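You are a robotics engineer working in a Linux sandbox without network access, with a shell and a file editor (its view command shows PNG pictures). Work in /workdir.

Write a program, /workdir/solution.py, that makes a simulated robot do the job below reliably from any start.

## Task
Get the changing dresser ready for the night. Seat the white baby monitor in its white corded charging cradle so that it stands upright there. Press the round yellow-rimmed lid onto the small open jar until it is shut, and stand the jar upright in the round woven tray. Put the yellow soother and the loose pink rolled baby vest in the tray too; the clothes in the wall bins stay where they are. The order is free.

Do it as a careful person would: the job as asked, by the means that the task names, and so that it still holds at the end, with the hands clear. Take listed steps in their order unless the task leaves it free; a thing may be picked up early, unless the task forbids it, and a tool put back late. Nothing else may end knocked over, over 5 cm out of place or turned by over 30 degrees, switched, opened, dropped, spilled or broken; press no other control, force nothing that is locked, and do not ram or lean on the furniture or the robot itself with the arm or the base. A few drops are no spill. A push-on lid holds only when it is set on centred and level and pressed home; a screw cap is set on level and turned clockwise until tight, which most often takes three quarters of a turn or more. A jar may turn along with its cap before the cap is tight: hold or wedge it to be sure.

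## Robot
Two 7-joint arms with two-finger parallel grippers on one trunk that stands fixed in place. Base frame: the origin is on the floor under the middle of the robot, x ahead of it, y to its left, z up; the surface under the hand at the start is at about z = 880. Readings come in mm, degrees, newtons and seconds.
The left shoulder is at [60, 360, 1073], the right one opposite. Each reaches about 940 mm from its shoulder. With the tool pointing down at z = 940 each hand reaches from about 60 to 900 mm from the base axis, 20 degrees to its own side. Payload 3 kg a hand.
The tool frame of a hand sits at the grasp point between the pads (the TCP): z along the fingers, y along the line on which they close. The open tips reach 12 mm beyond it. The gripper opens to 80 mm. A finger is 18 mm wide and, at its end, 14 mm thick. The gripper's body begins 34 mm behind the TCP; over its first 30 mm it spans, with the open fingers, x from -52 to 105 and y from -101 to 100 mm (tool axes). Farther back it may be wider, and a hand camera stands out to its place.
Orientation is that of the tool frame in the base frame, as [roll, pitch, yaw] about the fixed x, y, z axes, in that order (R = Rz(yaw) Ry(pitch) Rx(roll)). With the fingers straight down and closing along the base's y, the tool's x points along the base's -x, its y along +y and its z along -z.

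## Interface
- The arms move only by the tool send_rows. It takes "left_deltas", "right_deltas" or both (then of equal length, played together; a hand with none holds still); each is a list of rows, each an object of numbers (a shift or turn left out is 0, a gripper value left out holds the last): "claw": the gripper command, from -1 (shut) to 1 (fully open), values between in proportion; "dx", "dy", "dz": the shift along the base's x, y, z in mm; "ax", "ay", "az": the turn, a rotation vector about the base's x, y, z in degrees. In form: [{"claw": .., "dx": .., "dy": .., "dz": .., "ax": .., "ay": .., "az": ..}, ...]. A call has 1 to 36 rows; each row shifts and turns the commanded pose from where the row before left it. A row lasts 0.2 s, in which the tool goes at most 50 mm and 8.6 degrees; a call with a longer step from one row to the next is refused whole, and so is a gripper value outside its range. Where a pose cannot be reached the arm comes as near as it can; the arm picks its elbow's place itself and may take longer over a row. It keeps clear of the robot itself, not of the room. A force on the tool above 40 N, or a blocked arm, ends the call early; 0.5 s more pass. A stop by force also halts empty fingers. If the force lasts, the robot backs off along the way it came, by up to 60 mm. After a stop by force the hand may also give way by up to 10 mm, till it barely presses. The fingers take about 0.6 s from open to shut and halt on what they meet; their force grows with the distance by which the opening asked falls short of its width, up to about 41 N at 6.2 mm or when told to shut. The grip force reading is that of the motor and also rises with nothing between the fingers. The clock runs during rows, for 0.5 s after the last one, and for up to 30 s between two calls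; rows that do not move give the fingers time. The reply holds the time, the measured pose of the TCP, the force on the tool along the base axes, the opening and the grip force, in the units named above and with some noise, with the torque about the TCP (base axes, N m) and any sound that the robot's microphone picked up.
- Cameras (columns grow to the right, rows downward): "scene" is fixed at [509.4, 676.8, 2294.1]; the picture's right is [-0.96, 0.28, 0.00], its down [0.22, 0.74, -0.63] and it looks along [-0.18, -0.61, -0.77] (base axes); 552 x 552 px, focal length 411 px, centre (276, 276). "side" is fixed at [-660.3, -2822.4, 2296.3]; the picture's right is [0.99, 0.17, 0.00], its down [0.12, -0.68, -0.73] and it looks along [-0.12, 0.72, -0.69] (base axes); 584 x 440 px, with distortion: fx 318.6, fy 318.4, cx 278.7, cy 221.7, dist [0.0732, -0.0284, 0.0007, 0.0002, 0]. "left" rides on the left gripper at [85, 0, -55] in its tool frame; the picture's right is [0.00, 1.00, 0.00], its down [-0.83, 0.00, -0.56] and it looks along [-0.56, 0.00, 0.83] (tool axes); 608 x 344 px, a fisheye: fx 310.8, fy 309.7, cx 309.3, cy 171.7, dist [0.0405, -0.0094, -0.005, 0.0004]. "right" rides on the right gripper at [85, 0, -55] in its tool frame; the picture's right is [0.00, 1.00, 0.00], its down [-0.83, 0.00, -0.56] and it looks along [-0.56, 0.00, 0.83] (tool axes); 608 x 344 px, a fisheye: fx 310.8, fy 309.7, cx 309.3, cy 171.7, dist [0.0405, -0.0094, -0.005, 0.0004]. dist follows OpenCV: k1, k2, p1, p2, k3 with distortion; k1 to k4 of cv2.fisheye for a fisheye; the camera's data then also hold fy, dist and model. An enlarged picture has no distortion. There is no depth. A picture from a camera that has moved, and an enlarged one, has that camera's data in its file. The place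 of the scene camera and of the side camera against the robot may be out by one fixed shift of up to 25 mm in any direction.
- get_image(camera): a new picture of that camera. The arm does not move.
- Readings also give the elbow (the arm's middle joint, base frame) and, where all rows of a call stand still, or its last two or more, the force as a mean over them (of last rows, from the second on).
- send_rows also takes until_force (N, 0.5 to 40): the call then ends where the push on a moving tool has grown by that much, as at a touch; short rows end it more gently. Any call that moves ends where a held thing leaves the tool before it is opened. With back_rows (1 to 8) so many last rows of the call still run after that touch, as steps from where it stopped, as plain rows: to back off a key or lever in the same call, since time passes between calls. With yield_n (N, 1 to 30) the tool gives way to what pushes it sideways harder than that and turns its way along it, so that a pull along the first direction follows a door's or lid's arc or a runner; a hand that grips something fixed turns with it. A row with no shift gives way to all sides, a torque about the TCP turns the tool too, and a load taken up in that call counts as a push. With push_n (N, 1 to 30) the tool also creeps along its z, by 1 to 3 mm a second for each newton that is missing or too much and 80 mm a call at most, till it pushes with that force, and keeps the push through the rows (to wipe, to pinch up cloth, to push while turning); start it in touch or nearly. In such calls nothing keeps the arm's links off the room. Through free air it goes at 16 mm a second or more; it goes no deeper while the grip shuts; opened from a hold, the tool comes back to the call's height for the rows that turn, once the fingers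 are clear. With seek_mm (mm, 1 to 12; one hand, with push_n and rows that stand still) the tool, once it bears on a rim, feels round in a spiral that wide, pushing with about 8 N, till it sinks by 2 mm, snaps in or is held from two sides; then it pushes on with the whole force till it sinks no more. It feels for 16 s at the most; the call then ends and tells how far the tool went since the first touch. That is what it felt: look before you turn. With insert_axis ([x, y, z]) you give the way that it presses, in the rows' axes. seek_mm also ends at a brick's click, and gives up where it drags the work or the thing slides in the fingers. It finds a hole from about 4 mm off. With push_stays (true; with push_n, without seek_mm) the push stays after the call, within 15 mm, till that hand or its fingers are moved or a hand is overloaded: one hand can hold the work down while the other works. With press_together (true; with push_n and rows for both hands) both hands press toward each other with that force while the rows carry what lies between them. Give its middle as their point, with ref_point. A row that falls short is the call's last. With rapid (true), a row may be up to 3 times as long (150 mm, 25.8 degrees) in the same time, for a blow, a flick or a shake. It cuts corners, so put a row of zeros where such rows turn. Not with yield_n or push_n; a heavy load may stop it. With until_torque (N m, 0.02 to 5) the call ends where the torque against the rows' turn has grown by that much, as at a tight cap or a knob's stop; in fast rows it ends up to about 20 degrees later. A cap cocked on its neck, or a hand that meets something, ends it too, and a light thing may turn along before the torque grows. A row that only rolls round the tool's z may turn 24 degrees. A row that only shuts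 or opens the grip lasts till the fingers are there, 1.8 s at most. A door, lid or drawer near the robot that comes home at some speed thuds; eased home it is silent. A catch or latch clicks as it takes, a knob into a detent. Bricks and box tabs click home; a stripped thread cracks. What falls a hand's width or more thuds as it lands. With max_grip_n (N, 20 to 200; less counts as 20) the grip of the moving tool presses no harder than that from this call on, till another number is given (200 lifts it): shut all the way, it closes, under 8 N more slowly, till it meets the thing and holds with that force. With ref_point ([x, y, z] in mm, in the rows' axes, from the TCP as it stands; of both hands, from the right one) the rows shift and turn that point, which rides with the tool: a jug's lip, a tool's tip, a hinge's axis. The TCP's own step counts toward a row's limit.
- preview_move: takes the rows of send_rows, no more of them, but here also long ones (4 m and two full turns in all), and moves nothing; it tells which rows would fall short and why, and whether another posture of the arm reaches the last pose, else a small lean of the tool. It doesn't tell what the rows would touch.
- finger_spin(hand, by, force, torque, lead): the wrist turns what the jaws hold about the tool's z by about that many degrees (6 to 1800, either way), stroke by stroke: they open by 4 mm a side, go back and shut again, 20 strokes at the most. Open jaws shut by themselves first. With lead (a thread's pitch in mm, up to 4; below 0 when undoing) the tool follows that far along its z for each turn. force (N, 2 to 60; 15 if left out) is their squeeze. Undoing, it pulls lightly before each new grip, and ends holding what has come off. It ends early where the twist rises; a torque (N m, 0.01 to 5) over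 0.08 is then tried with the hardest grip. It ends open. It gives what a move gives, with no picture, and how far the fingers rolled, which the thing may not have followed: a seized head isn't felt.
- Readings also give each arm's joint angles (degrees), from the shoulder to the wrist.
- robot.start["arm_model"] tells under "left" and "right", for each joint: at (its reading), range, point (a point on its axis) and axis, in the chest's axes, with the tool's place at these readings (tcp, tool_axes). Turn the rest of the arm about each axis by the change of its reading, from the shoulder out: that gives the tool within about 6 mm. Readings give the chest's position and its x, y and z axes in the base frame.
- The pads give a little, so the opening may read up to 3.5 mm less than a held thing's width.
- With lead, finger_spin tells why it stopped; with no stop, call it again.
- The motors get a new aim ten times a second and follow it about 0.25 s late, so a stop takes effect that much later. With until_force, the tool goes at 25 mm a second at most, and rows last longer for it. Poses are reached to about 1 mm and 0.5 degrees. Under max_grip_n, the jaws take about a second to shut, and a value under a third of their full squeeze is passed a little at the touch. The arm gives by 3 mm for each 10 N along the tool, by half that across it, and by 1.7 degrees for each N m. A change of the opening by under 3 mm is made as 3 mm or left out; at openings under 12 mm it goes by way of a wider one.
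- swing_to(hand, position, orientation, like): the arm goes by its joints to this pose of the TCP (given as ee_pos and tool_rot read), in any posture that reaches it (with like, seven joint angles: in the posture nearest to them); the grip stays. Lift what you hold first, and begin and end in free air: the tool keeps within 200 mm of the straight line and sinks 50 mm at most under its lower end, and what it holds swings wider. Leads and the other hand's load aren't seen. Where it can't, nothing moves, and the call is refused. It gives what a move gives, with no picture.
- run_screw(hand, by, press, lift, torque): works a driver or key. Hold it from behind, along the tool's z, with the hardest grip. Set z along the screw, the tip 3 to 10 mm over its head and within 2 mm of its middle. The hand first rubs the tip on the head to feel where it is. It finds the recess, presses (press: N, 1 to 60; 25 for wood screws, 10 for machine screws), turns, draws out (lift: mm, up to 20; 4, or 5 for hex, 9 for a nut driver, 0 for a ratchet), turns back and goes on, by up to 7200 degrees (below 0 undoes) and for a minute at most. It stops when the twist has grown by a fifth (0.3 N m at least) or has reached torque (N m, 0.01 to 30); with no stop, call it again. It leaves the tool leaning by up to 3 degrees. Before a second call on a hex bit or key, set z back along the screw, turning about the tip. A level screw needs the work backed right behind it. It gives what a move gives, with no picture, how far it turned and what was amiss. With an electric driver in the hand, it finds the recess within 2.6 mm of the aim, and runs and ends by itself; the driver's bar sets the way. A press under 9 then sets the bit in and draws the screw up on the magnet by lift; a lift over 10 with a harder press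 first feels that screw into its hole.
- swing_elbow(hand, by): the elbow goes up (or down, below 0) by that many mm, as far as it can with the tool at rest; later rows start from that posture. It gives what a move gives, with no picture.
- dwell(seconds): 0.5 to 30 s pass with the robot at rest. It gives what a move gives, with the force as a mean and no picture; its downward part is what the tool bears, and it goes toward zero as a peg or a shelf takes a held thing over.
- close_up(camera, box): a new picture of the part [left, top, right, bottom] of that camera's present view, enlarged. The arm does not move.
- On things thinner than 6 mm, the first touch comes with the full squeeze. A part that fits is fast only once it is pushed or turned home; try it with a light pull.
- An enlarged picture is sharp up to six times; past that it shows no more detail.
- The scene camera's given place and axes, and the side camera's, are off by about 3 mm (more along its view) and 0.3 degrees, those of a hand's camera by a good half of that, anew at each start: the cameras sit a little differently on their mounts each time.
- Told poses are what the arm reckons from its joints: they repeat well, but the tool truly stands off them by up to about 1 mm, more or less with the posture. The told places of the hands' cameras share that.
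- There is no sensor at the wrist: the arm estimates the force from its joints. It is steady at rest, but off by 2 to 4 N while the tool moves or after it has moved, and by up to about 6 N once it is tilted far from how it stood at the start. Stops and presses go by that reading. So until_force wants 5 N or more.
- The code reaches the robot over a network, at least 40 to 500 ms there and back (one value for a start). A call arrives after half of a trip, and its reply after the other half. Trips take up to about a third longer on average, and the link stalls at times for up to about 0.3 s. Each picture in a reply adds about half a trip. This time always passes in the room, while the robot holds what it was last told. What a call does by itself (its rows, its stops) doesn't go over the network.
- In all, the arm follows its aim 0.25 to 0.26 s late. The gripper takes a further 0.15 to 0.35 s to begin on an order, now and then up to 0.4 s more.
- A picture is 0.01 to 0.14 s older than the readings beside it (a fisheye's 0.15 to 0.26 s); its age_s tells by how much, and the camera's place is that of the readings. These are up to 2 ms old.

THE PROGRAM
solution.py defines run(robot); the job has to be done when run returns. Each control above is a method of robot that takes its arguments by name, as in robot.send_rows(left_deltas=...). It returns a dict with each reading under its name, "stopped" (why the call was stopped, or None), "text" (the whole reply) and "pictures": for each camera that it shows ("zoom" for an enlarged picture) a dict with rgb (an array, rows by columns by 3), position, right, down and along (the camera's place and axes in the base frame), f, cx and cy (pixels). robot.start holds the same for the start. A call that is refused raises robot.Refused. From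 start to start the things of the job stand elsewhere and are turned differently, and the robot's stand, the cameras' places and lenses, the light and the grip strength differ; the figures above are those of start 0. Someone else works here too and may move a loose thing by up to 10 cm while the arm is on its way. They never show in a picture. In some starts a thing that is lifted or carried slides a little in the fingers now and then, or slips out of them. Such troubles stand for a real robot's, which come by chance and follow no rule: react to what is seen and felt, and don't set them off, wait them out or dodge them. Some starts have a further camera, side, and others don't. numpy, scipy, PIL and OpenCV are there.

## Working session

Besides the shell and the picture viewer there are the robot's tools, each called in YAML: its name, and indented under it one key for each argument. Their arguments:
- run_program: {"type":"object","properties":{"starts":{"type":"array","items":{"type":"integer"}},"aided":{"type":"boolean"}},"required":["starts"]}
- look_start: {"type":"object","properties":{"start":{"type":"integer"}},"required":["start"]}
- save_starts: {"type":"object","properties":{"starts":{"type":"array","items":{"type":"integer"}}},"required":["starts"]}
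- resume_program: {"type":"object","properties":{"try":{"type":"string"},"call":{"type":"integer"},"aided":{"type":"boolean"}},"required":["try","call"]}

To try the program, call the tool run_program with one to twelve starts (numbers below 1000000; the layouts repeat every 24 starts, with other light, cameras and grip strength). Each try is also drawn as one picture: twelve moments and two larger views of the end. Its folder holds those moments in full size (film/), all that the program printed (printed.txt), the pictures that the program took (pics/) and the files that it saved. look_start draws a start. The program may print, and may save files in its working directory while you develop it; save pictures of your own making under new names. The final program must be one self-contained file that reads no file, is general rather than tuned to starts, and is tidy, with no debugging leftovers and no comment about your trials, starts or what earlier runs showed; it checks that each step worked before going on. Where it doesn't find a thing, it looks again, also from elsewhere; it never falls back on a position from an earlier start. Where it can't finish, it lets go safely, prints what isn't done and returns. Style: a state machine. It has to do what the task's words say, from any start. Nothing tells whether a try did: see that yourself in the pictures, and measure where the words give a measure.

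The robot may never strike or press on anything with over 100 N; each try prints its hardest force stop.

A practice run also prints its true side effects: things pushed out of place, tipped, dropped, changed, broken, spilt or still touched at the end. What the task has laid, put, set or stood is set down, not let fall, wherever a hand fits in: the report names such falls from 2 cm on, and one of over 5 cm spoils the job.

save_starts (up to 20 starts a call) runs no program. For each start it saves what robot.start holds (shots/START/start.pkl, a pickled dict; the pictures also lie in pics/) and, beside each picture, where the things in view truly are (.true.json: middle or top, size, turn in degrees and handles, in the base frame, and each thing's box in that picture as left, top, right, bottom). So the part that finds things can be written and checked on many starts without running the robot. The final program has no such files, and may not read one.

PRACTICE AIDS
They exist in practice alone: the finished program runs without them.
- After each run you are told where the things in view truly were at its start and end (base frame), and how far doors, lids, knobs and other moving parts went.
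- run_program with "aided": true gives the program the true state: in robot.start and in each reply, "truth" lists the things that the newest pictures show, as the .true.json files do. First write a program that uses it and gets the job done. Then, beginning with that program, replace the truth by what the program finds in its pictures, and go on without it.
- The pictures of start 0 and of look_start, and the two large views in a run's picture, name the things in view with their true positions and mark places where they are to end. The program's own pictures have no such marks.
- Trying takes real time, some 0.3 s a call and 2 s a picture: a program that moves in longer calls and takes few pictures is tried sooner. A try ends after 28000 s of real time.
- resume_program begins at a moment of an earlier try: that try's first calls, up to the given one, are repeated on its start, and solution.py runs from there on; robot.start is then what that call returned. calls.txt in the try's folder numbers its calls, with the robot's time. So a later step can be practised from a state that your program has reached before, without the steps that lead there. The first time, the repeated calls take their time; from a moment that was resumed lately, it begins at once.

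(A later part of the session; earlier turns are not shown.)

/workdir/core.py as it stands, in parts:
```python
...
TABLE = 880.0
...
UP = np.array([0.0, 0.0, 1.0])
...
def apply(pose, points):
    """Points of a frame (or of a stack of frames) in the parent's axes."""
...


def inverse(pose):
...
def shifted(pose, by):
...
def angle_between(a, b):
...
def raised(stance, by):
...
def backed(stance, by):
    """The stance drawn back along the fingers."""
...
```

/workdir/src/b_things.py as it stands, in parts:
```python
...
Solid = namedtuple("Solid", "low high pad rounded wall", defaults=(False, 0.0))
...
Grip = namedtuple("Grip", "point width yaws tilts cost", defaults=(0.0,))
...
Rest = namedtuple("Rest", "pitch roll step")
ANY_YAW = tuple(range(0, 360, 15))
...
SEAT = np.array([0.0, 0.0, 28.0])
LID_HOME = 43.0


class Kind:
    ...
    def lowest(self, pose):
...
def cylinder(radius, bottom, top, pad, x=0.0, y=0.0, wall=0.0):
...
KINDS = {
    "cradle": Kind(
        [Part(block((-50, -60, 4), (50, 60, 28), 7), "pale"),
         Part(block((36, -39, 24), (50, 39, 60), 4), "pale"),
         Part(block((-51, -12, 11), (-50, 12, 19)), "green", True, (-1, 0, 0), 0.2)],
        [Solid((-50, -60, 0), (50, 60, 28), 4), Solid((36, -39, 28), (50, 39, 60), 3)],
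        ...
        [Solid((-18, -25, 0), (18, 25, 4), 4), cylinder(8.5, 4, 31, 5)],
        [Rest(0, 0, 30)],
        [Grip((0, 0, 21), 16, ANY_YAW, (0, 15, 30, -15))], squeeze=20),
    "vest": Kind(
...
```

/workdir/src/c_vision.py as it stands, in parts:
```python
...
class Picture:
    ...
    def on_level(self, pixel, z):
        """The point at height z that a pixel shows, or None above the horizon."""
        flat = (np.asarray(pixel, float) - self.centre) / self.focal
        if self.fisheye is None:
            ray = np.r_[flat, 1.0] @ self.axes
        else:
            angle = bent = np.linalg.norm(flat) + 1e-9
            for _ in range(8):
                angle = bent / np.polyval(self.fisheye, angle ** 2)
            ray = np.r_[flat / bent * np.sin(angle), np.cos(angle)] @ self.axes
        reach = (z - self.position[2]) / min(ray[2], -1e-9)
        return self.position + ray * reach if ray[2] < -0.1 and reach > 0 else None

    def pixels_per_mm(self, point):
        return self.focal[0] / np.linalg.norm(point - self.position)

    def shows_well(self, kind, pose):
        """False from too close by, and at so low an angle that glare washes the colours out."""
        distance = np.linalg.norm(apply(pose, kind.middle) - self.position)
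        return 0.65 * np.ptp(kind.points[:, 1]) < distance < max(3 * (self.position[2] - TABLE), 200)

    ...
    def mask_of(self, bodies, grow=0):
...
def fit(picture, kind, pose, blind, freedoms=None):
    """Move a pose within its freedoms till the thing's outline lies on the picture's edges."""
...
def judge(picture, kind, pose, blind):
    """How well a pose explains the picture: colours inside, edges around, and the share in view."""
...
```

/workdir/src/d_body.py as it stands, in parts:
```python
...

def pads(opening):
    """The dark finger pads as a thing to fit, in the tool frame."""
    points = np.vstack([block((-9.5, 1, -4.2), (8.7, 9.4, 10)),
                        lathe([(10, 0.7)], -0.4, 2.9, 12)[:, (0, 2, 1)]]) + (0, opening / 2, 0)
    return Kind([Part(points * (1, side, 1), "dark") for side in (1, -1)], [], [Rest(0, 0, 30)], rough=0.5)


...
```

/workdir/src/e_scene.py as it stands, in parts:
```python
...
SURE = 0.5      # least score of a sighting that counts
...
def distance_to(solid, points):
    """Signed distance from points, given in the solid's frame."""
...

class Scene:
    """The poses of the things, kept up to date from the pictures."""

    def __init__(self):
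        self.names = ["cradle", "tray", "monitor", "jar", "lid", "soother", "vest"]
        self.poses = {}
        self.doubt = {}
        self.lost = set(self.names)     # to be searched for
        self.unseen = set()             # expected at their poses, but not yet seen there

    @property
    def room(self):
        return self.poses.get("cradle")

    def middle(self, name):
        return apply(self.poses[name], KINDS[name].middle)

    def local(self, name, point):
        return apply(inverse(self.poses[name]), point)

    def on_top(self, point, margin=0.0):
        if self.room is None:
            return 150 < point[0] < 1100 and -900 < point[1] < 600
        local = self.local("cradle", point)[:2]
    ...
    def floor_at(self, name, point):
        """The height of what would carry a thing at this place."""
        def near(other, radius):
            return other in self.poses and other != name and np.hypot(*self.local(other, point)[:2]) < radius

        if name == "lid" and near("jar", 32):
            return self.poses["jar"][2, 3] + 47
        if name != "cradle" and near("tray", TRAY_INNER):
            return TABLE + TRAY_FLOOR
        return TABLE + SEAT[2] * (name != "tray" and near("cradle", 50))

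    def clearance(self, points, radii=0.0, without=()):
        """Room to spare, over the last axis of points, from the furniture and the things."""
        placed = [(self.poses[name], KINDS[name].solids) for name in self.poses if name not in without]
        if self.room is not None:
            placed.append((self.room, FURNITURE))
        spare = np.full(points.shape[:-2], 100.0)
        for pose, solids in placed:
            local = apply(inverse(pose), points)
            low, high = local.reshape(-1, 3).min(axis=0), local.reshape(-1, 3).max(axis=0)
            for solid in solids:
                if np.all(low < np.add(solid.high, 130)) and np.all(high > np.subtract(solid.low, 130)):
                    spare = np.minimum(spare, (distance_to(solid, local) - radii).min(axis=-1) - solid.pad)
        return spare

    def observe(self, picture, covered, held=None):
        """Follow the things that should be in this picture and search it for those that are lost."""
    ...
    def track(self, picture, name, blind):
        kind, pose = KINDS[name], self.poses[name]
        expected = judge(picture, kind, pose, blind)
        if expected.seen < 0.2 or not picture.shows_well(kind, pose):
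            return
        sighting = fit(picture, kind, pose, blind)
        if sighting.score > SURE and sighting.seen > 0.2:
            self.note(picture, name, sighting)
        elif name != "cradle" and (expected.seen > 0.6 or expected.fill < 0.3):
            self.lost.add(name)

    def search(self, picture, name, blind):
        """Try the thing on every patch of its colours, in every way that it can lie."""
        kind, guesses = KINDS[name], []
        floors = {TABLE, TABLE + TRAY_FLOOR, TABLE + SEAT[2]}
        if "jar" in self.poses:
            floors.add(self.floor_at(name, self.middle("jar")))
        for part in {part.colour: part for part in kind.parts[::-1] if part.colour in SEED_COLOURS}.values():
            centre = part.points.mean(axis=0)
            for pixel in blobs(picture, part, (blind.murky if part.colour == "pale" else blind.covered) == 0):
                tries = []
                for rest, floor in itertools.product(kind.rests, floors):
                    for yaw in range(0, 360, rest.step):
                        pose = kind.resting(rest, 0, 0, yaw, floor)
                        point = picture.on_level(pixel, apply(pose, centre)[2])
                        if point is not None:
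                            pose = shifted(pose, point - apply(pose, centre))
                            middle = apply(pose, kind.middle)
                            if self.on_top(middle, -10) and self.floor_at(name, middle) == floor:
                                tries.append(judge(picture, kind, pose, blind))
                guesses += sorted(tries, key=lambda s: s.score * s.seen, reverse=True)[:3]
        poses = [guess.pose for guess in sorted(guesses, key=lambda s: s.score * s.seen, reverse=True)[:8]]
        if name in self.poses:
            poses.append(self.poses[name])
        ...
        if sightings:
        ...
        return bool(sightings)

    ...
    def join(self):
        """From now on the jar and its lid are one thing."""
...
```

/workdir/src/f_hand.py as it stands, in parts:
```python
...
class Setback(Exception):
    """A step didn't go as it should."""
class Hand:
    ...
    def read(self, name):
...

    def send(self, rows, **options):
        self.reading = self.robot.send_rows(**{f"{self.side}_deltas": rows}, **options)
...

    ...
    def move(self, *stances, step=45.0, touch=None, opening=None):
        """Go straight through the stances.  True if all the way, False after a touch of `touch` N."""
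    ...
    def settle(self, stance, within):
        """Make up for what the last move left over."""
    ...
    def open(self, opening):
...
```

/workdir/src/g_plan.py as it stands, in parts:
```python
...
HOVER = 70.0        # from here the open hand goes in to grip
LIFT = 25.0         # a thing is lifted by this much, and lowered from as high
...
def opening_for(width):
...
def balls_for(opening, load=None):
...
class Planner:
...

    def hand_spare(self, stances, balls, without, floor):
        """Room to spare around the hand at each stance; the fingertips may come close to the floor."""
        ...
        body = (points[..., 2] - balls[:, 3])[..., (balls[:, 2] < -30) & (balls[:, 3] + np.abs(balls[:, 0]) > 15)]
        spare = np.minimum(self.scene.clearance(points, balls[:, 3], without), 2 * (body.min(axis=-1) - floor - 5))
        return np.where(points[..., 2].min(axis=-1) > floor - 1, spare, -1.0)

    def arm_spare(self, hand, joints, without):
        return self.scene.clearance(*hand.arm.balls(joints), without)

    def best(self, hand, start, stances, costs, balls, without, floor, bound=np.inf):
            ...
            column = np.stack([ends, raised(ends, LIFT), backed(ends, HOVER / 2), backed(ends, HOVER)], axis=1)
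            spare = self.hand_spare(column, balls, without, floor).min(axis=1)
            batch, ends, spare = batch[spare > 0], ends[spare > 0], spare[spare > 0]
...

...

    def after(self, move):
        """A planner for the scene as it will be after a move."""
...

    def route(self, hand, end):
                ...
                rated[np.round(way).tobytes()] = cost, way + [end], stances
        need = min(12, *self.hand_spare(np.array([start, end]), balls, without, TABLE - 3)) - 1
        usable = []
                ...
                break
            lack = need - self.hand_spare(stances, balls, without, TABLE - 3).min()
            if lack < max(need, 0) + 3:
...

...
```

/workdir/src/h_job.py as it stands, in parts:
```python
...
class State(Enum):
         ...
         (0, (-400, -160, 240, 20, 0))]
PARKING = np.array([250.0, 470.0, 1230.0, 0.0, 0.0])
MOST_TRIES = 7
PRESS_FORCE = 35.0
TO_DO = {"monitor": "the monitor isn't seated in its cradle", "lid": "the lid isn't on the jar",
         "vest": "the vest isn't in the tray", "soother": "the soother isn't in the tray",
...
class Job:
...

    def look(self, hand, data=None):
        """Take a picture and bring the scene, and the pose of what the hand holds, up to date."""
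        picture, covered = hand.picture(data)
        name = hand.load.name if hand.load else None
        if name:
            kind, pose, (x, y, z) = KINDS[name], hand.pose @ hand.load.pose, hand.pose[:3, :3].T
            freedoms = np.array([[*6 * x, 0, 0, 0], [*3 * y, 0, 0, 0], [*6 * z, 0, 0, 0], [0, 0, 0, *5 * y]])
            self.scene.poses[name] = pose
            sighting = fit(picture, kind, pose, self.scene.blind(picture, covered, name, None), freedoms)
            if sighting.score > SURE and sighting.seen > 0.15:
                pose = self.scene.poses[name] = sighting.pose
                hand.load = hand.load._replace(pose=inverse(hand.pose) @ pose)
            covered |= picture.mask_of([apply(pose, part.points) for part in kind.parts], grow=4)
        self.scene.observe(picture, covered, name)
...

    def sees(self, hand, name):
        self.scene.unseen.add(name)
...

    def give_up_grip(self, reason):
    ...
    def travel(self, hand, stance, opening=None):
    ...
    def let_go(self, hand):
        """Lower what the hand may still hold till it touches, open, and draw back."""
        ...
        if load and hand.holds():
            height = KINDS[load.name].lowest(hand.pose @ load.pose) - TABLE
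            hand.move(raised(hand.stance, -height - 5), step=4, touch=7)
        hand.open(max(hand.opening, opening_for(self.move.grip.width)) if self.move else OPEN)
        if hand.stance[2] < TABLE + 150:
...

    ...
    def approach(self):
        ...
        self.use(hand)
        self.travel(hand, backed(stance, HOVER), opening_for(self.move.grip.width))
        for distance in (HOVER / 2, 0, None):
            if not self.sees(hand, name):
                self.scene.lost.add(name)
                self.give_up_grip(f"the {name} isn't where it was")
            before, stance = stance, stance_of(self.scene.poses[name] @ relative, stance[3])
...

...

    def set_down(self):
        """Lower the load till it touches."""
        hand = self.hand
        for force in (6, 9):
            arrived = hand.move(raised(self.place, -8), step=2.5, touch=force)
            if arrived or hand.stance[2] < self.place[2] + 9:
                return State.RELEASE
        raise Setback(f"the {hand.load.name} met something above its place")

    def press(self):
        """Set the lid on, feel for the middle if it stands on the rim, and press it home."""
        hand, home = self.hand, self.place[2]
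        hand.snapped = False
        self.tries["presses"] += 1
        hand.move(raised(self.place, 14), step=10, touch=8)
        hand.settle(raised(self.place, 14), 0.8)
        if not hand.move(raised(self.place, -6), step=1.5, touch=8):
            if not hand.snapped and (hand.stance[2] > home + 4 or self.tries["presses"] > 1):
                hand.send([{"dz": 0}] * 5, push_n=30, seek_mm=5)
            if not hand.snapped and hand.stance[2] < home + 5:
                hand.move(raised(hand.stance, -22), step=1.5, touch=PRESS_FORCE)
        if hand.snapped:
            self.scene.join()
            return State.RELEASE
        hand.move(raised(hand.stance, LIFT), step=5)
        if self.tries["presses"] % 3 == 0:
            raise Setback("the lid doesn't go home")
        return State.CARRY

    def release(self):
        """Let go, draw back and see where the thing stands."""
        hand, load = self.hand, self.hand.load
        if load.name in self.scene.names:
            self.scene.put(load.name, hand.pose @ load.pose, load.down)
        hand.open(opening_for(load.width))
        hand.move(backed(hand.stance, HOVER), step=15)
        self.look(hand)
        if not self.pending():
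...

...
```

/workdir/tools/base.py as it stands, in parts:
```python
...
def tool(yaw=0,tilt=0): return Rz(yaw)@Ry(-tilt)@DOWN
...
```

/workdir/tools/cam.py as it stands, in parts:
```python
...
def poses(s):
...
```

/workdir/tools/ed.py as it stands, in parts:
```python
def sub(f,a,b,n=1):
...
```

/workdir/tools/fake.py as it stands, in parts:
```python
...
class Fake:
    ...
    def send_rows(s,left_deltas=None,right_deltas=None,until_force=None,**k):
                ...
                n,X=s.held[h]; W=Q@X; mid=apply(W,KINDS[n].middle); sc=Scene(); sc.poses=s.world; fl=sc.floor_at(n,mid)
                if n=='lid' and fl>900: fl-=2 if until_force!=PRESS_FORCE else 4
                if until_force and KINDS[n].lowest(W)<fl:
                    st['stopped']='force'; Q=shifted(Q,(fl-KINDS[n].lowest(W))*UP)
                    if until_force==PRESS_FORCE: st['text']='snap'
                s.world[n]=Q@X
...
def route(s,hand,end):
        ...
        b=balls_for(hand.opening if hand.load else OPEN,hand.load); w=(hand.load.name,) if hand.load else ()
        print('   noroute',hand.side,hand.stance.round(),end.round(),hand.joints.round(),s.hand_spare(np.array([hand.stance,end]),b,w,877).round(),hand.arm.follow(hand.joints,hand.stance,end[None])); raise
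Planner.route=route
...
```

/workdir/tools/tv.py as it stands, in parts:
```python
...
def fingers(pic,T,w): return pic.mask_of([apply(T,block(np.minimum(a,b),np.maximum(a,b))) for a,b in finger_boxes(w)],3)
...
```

View /workdir/view/a.jpg

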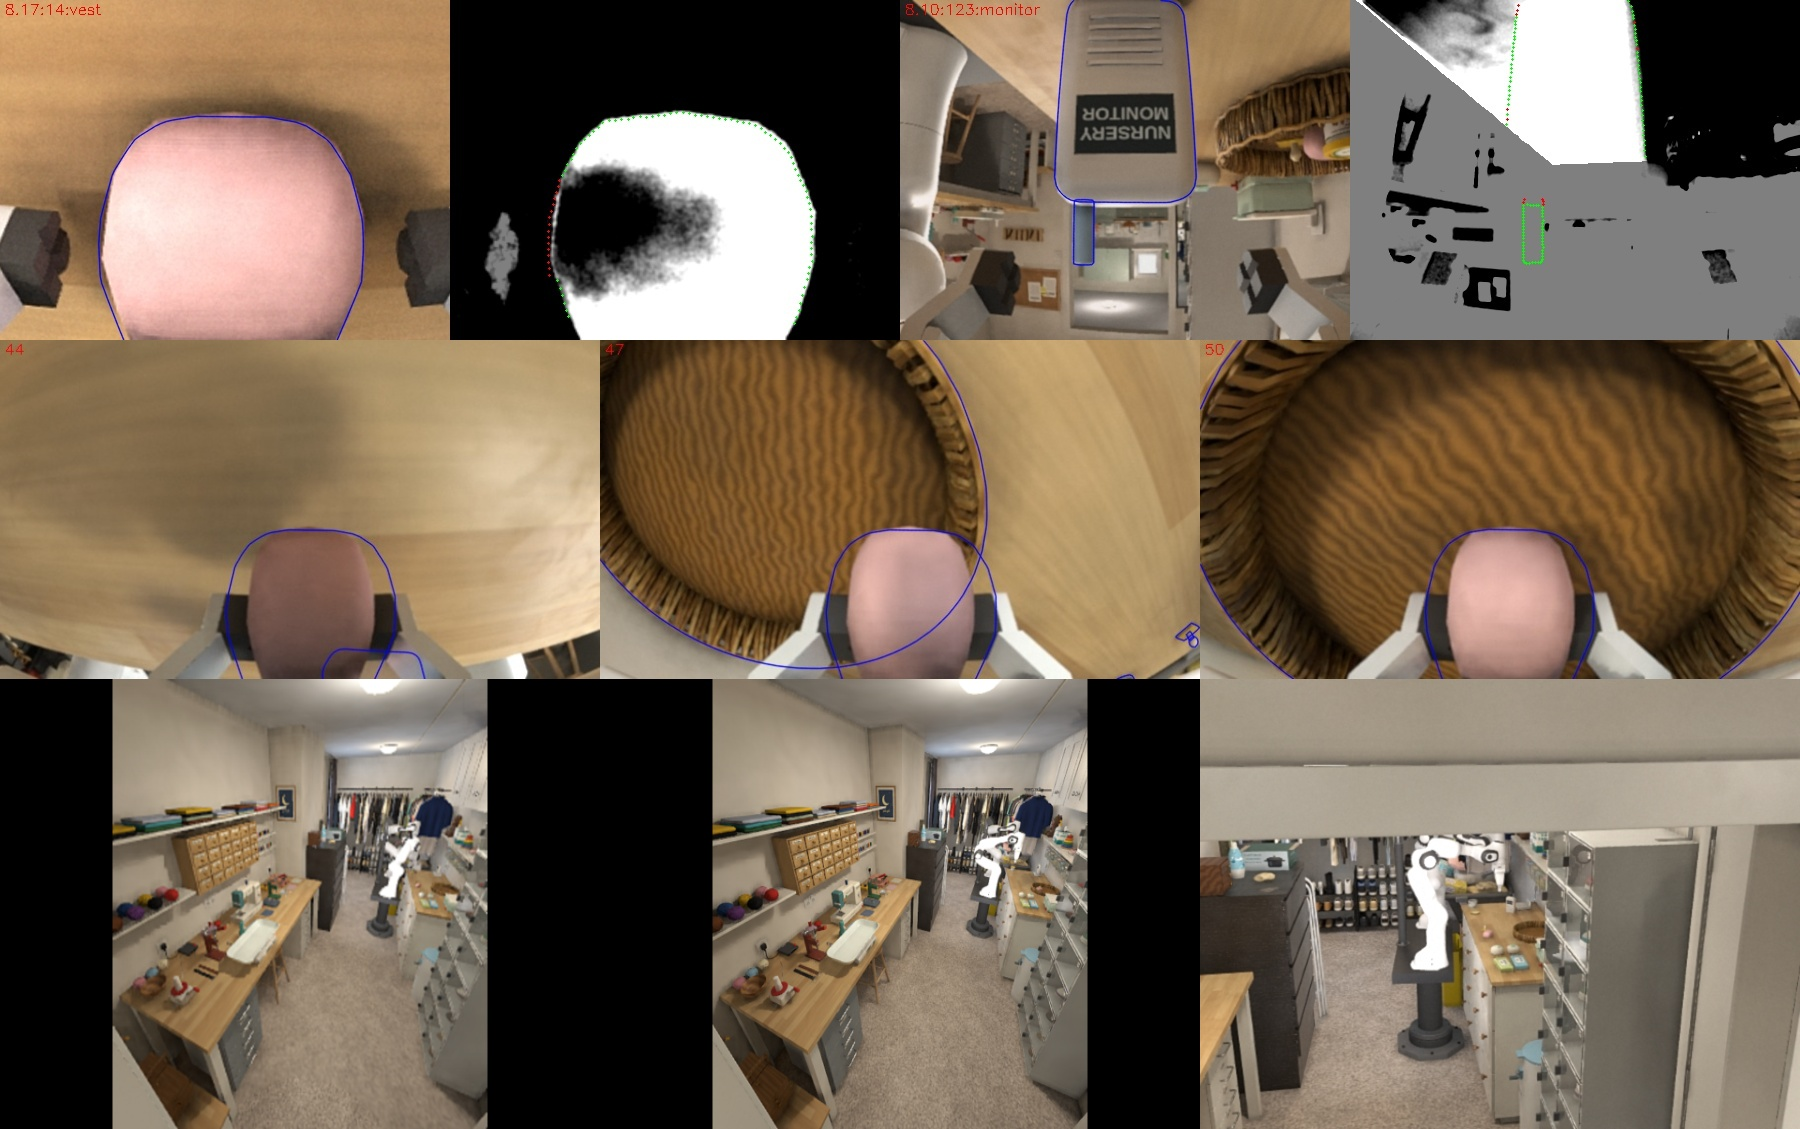

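```bash
cd /workdir; python3 - <<'E'
import sys; sys.path.insert(0,'tools')
from ed import sub
sub('c_vision.py','max(3 * (self.position[2] - TABLE), 200)','max(2.3 * (self.position[2] - TABLE), 220)')
# ---- scene
sub('e_scene.py','''class Scene:
''','''def spare_from(solid, points, radii):
    return (distance_to(solid, points) - radii).min(axis=-1) - solid.pad


def confirms(sighting):
    """Where a thing is expected, a good outline makes up for colours lost to shade or glare."""
    return max(sighting.score, 0.75 * sighting.edge * min(sighting.fill / 0.55, 1)) > SURE


class Scene:
''')
sub('e_scene.py','np.minimum(spare, (distance_to(solid, local) - radii).min(axis=-1) - solid.pad)','np.minimum(spare, spare_from(solid, local, radii))')
sub('e_scene.py','if sighting.score > SURE and sighting.seen > 0.2:','if confirms(sighting) and sighting.seen > 0.2:')
sub('e_scene.py','''    def search(self, picture, name, blind):''','''    def track_held(self, picture, covered, name, tool, pose):
        """The pose in the tool frame of a thing that may have slid between the fingers."""
        kind, (x, y, z) = KINDS[name], tool[:3, :3].T
        freedoms = np.array([[*6 * x, 0, 0, 0], [*3 * y, 0, 0, 0], [*6 * z, 0, 0, 0], [0, 0, 0, *5 * y]])
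        self.poses[name] = tool @ pose
        blind = self.blind(picture, covered, name, None)
        sighting = fit(picture, kind, tool @ pose, blind, freedoms)
        if sighting.seen < 0.15:
            return pose
        if not confirms(sighting):
            guesses = [judge(picture, kind, shifted(tool @ pose, across * x + along * z), blind)
                       for across in range(-36, 37, 9) for along in range(-9, 37, 9)]
            sighting = max((fit(picture, kind, guess.pose, blind, freedoms)
                            for guess in sorted(guesses, key=lambda s: s.score * s.seen)[-4:]), key=lambda s: s.score)
            if sighting.score < SURE + 0.1 or sighting.seen < 0.25:
                return pose
        return inverse(tool) @ sighting.pose

    def search(self, picture, name, blind):''')
# ---- planner: the other arm
sub('d_body.py','''def pads(opening):''','''# The right arm while it is parked, as the left one has to keep clear of it: its column and its hand.
PARKING = np.array([250.0, 470.0, 1230.0, 0.0, 0.0])
PARKED_ARM = [cylinder(110, 700, 1190, 15, 60, -360), Solid((-150, -575, 1215), (300, -365, 1600), 15)]


def pads(opening):''')
sub('h_job.py','''PARKING = np.array([250.0, 470.0, 1230.0, 0.0, 0.0])
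''','')
sub('g_plan.py','''    def hand_spare(self, stances, balls, without, floor):''','''    def spare(self, hand, points, radii, without):
        """Room to spare around balls of this arm, from the room, the things and the other arm."""
        other_arm = [spare_from(solid, points * (1, hand.outward, 1), radii) for solid in PARKED_ARM]
        return np.min([self.scene.clearance(points, radii, without), *other_arm], axis=0)

    def hand_spare(self, hand, stances, balls, without, floor):''')
sub('g_plan.py','np.minimum(self.scene.clearance(points, balls[:, 3], without), 2 *','np.minimum(self.spare(hand, points, balls[:, 3], without), 2 *')
sub('g_plan.py','return self.scene.clearance(*hand.arm.balls(joints), without)','return self.spare(hand, *hand.arm.balls(joints), without)')
sub('g_plan.py','self.hand_spare(column,','self.hand_spare(hand, column,')
sub('g_plan.py','self.hand_spare(np.array([start, end]),','self.hand_spare(hand, np.array([start, end]),')
sub('g_plan.py','self.hand_spare(stances, balls, without, TABLE - 3)','self.hand_spare(hand, stances, balls, without, TABLE - 3)')
sub('g_plan.py','''    def after(self, move):''','''    def can_put_down(self, hand):
        """Whether the load, lowered as it is, would stand on the open top."""
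        load = hand.load
        kind, pose = KINDS[load.name], hand.pose @ load.pose
        lowered, middle = raised(hand.stance, TABLE - kind.lowest(pose)), apply(pose, kind.middle)
        balls = balls_for(opening_for(load.width), load)
        return (angle_between(pose[:3, :3] @ load.down, -UP) < 10 and self.scene.on_top(middle, 50)
                and self.scene.floor_at(load.name, middle) == TABLE
                and self.hand_spare(hand, lowered[None], balls, (load.name,), TABLE)[0] > 0)

    def after(self, move):''')
s=open('src/h_job.py').read()
a=s.index('    def look(self'); b=s.index('    def sees(')
s=s[:a]+'''    def look(self, hand, data=None):
        """Take a picture and bring the scene, and the pose of what the hand holds, up to date."""
        picture, covered = hand.picture(data)
        name = hand.load.name if hand.load else None
        if name:
            squeezing = hand.pose @ np.diag([1, min((hand.opening + 2.5) / hand.load.width, 1), 1, 1])
            pose = self.scene.track_held(picture, covered, name, squeezing, hand.load.pose)
            hand.load, self.scene.poses[name] = hand.load._replace(pose=pose), hand.pose @ pose
            covered |= picture.mask_of([apply(hand.pose @ pose, part.points) for part in KINDS[name].parts], grow=4)
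        self.scene.observe(picture, covered, name)
        hand.wood = picture.wood

'''+s[b:]
a=s.index('    def set_down(self'); b=s.index('    def release(')
s=s[:a]+'''    def set_down(self):
        """Lower the load till it touches, and make sure that it is its place that it touches."""
        hand, floor = self.hand, self.move.goal.spots[0][2]
        for force in (6, 9):
            if hand.move(raised(self.place, -LIFT), step=2.5, touch=force) or hand.underside < floor + 9:
                return State.RELEASE
        self.look(hand)
        if hand.underside < floor + 9 or floor == TABLE:
            return State.RELEASE
        hand.move(raised(hand.stance, LIFT), step=10)
        hanging = shifted(hand.pose @ hand.load.pose, (floor + LIFT - hand.underside) * UP)
        hand.load = hand.load._replace(pose=inverse(hand.pose) @ hanging)
        raise Setback(f"the {hand.load.name} met something above its place")

    def press(self):
        """Set the lid on, feel for the middle if it stands on the rim, and press till it snaps home."""
        hand, rim = self.hand, self.scene.poses["jar"][2, 3] + LID_ON_RIM
        hand.snapped = False
        self.tries["presses"] += 1
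        if hand.move(raised(self.place, 16), step=10, touch=8):
            hand.settle(raised(self.place, 16), 1)
        if not hand.move(raised(self.place, -6), step=1.5, touch=8):
            self.look(hand)
            if not hand.snapped and (hand.underside > rim or self.tries["presses"] % 2 == 0):
                hand.send([{"dz": 0}] * 5, push_n=30, seek_mm=5)
            for force in (18, 26, 34):
                if not hand.snapped and (hand.underside < rim or self.tries["presses"] > 1):
                    hand.move(raised(hand.stance, -20), step=1.5, touch=force)
        if hand.snapped:
            self.scene.join()
            return State.RELEASE
        hand.move(raised(hand.stance, LIFT), step=5)
        if self.tries["presses"] % 3 == 0:
            raise Setback("the lid doesn't go home")
        return State.CARRY

'''+s[b:]
open('src/h_job.py','w').write(s)
sub('h_job.py','''PRESS_FORCE = 35.0
''','''MOST_SLIDE = 14.0       # a thing that has slid farther in the fingers is put down and gripped anew
''')
sub('b_things.py','''LID_HOME = 43.0
''','''LID_HOME = 43.0
LID_ON_RIM = 47.0
''')
sub('e_scene.py','self.poses["jar"][2, 3] + 47','self.poses["jar"][2, 3] + LID_ON_RIM')
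sub('h_job.py','''        for _ in range(8):
            if goal.support or''','''        for _ in range(8):
            slide = np.linalg.norm(inverse(hand.load.pose)[:3, 3] - self.move.grip.point)
            if slide > MOST_SLIDE and self.planner.can_put_down(hand):
                self.let_go(hand)
                return State.SURVEY
            if hand.underside < TABLE + 10:
                hand.move(raised(hand.stance, TABLE + LIFT - hand.underside), step=10)
            if goal.support or''')
sub('h_job.py','''            height = KINDS[load.name].lowest(hand.pose @ load.pose) - TABLE
            hand.move(raised(hand.stance, -height - 5), step=4, touch=7)
''','''            hand.move(raised(hand.stance, TABLE - LIFT - hand.underside), step=2.5, touch=7)
''')
sub('f_hand.py','''    def send(self, rows''','''    @property
    def underside(self):
        """The height of the load's lowest point."""
        return KINDS[self.load.name].lowest(self.pose @ self.load.pose)

    def send(self, rows''')
sub('h_job.py','''        self.travel(hand, backed(stance, HOVER), opening_for(self.move.grip.width))
''','''        try:
            self.travel(hand, backed(stance, HOVER), opening_for(self.move.grip.width))
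        except Setback as setback:
            self.give_up_grip(setback)
''')
# ---- a tipped soother
sub('b_things.py','''        [Rest(0, 0, 30)],
        [Grip((0, 0, 21), 16, ANY_YAW, (0, 15, 30, -15))], squeeze=20),''','''        [Rest(0, 0, 30), Rest(113, 0, 30)],
        [Grip((0, 0, 21), 16, ANY_YAW, (0, 15, 30, -15)),
         Grip((-6, 0, 22), 16, (0,), (90, 100), 1.0), Grip((-6, 0, 22), 16, (180,), (-90, -100), 1.0)], squeeze=20),''')
s=open('tools/fake.py').read()
s=s.replace("until_force!=PRESS_FORCE","until_force!=26").replace("until_force==PRESS_FORCE","until_force==26").replace("s.hand_spare(np","s.hand_spare(hand,np")
s=s.replace("if n=='lid' and fl>900: fl-=2 if","if n=='lid' and fl>900: fl-=2 if")
open('tools/fake.py','w').write(s)
E
tools/build.sh tools/dev.py; cd tools; (OMP_NUM_THREADS=1 timeout 570 python3 fake.py 0 1 2 3 4 5 6 7 8 9 10 11 > /tmp/f1.txt 2>&1 &  OMP_NUM_THREADS=1 timeout 570 python3 fake.py 12 13 14 15 16 17 18 19 20 21 22 23 > /tmp/f2.txt 2>&1; wait); cat /tmp/f1.txt /tmp/f2.txt | grep -v "cost" | tr '\n' ' ' | sed 's/start/\nstart/g' | cut -c1-250; grep -c STAGE /tmp/f1.txt /tmp/f2.txt
```

```text
start 0   sim 180s calls 80 pics 52 cpu 12 
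start 1      SWING   sim 189s calls 80 pics 52 cpu 21 
start 2   sim 159s calls 68 pics 44 cpu 21 
start 3   sim 151s calls 66 pics 43 cpu 17 
start 4   sim 152s calls 66 pics 43 cpu 12 
start 5   sim 172s calls 68 pics 44 cpu 14 
start 6   sim 148s calls 65 pics 42 cpu 9 
start 7   sim 166s calls 68 pics 44 cpu 11 
start 8   sim 170s calls 79 pics 52 cpu 15 
start 9   sim 154s calls 66 pics 43 cpu 14 
start 10      SWING   sim 163s calls 68 pics 44 cpu 16 
start 11   sim 192s calls 81 pics 52 cpu 11 
start 12   sim 155s calls 68 pics 44 cpu 14 
start 13   sim 151s calls 66 pics 43 cpu 13 
start 14   sim 154s calls 67 pics 44 cpu 8 
start 15      SWING   sim 156s calls 67 pics 44 cpu 17 
start 16      SWING   sim 191s calls 81 pics 52 cpu 19 
start 17   sim 213s calls 94 pics 60 cpu 17 
start 18   sim 145s calls 66 pics 43 cpu 14 
start 19   sim 150s calls 67 pics 44 cpu 14 
start 20   sim 184s calls 80 pics 51 cpu 15 
start 21   sim 155s calls 67 pics 44 cpu 13 
start 22      SWING   sim 157s calls 68 pics 44 cpu 10 
start 23 CARRY: the shut jar can't be brought to its place   sim 192s calls 83 pics 53 cpu 23 
/tmp/f1.txt:4
/tmp/f2.txt:4
```

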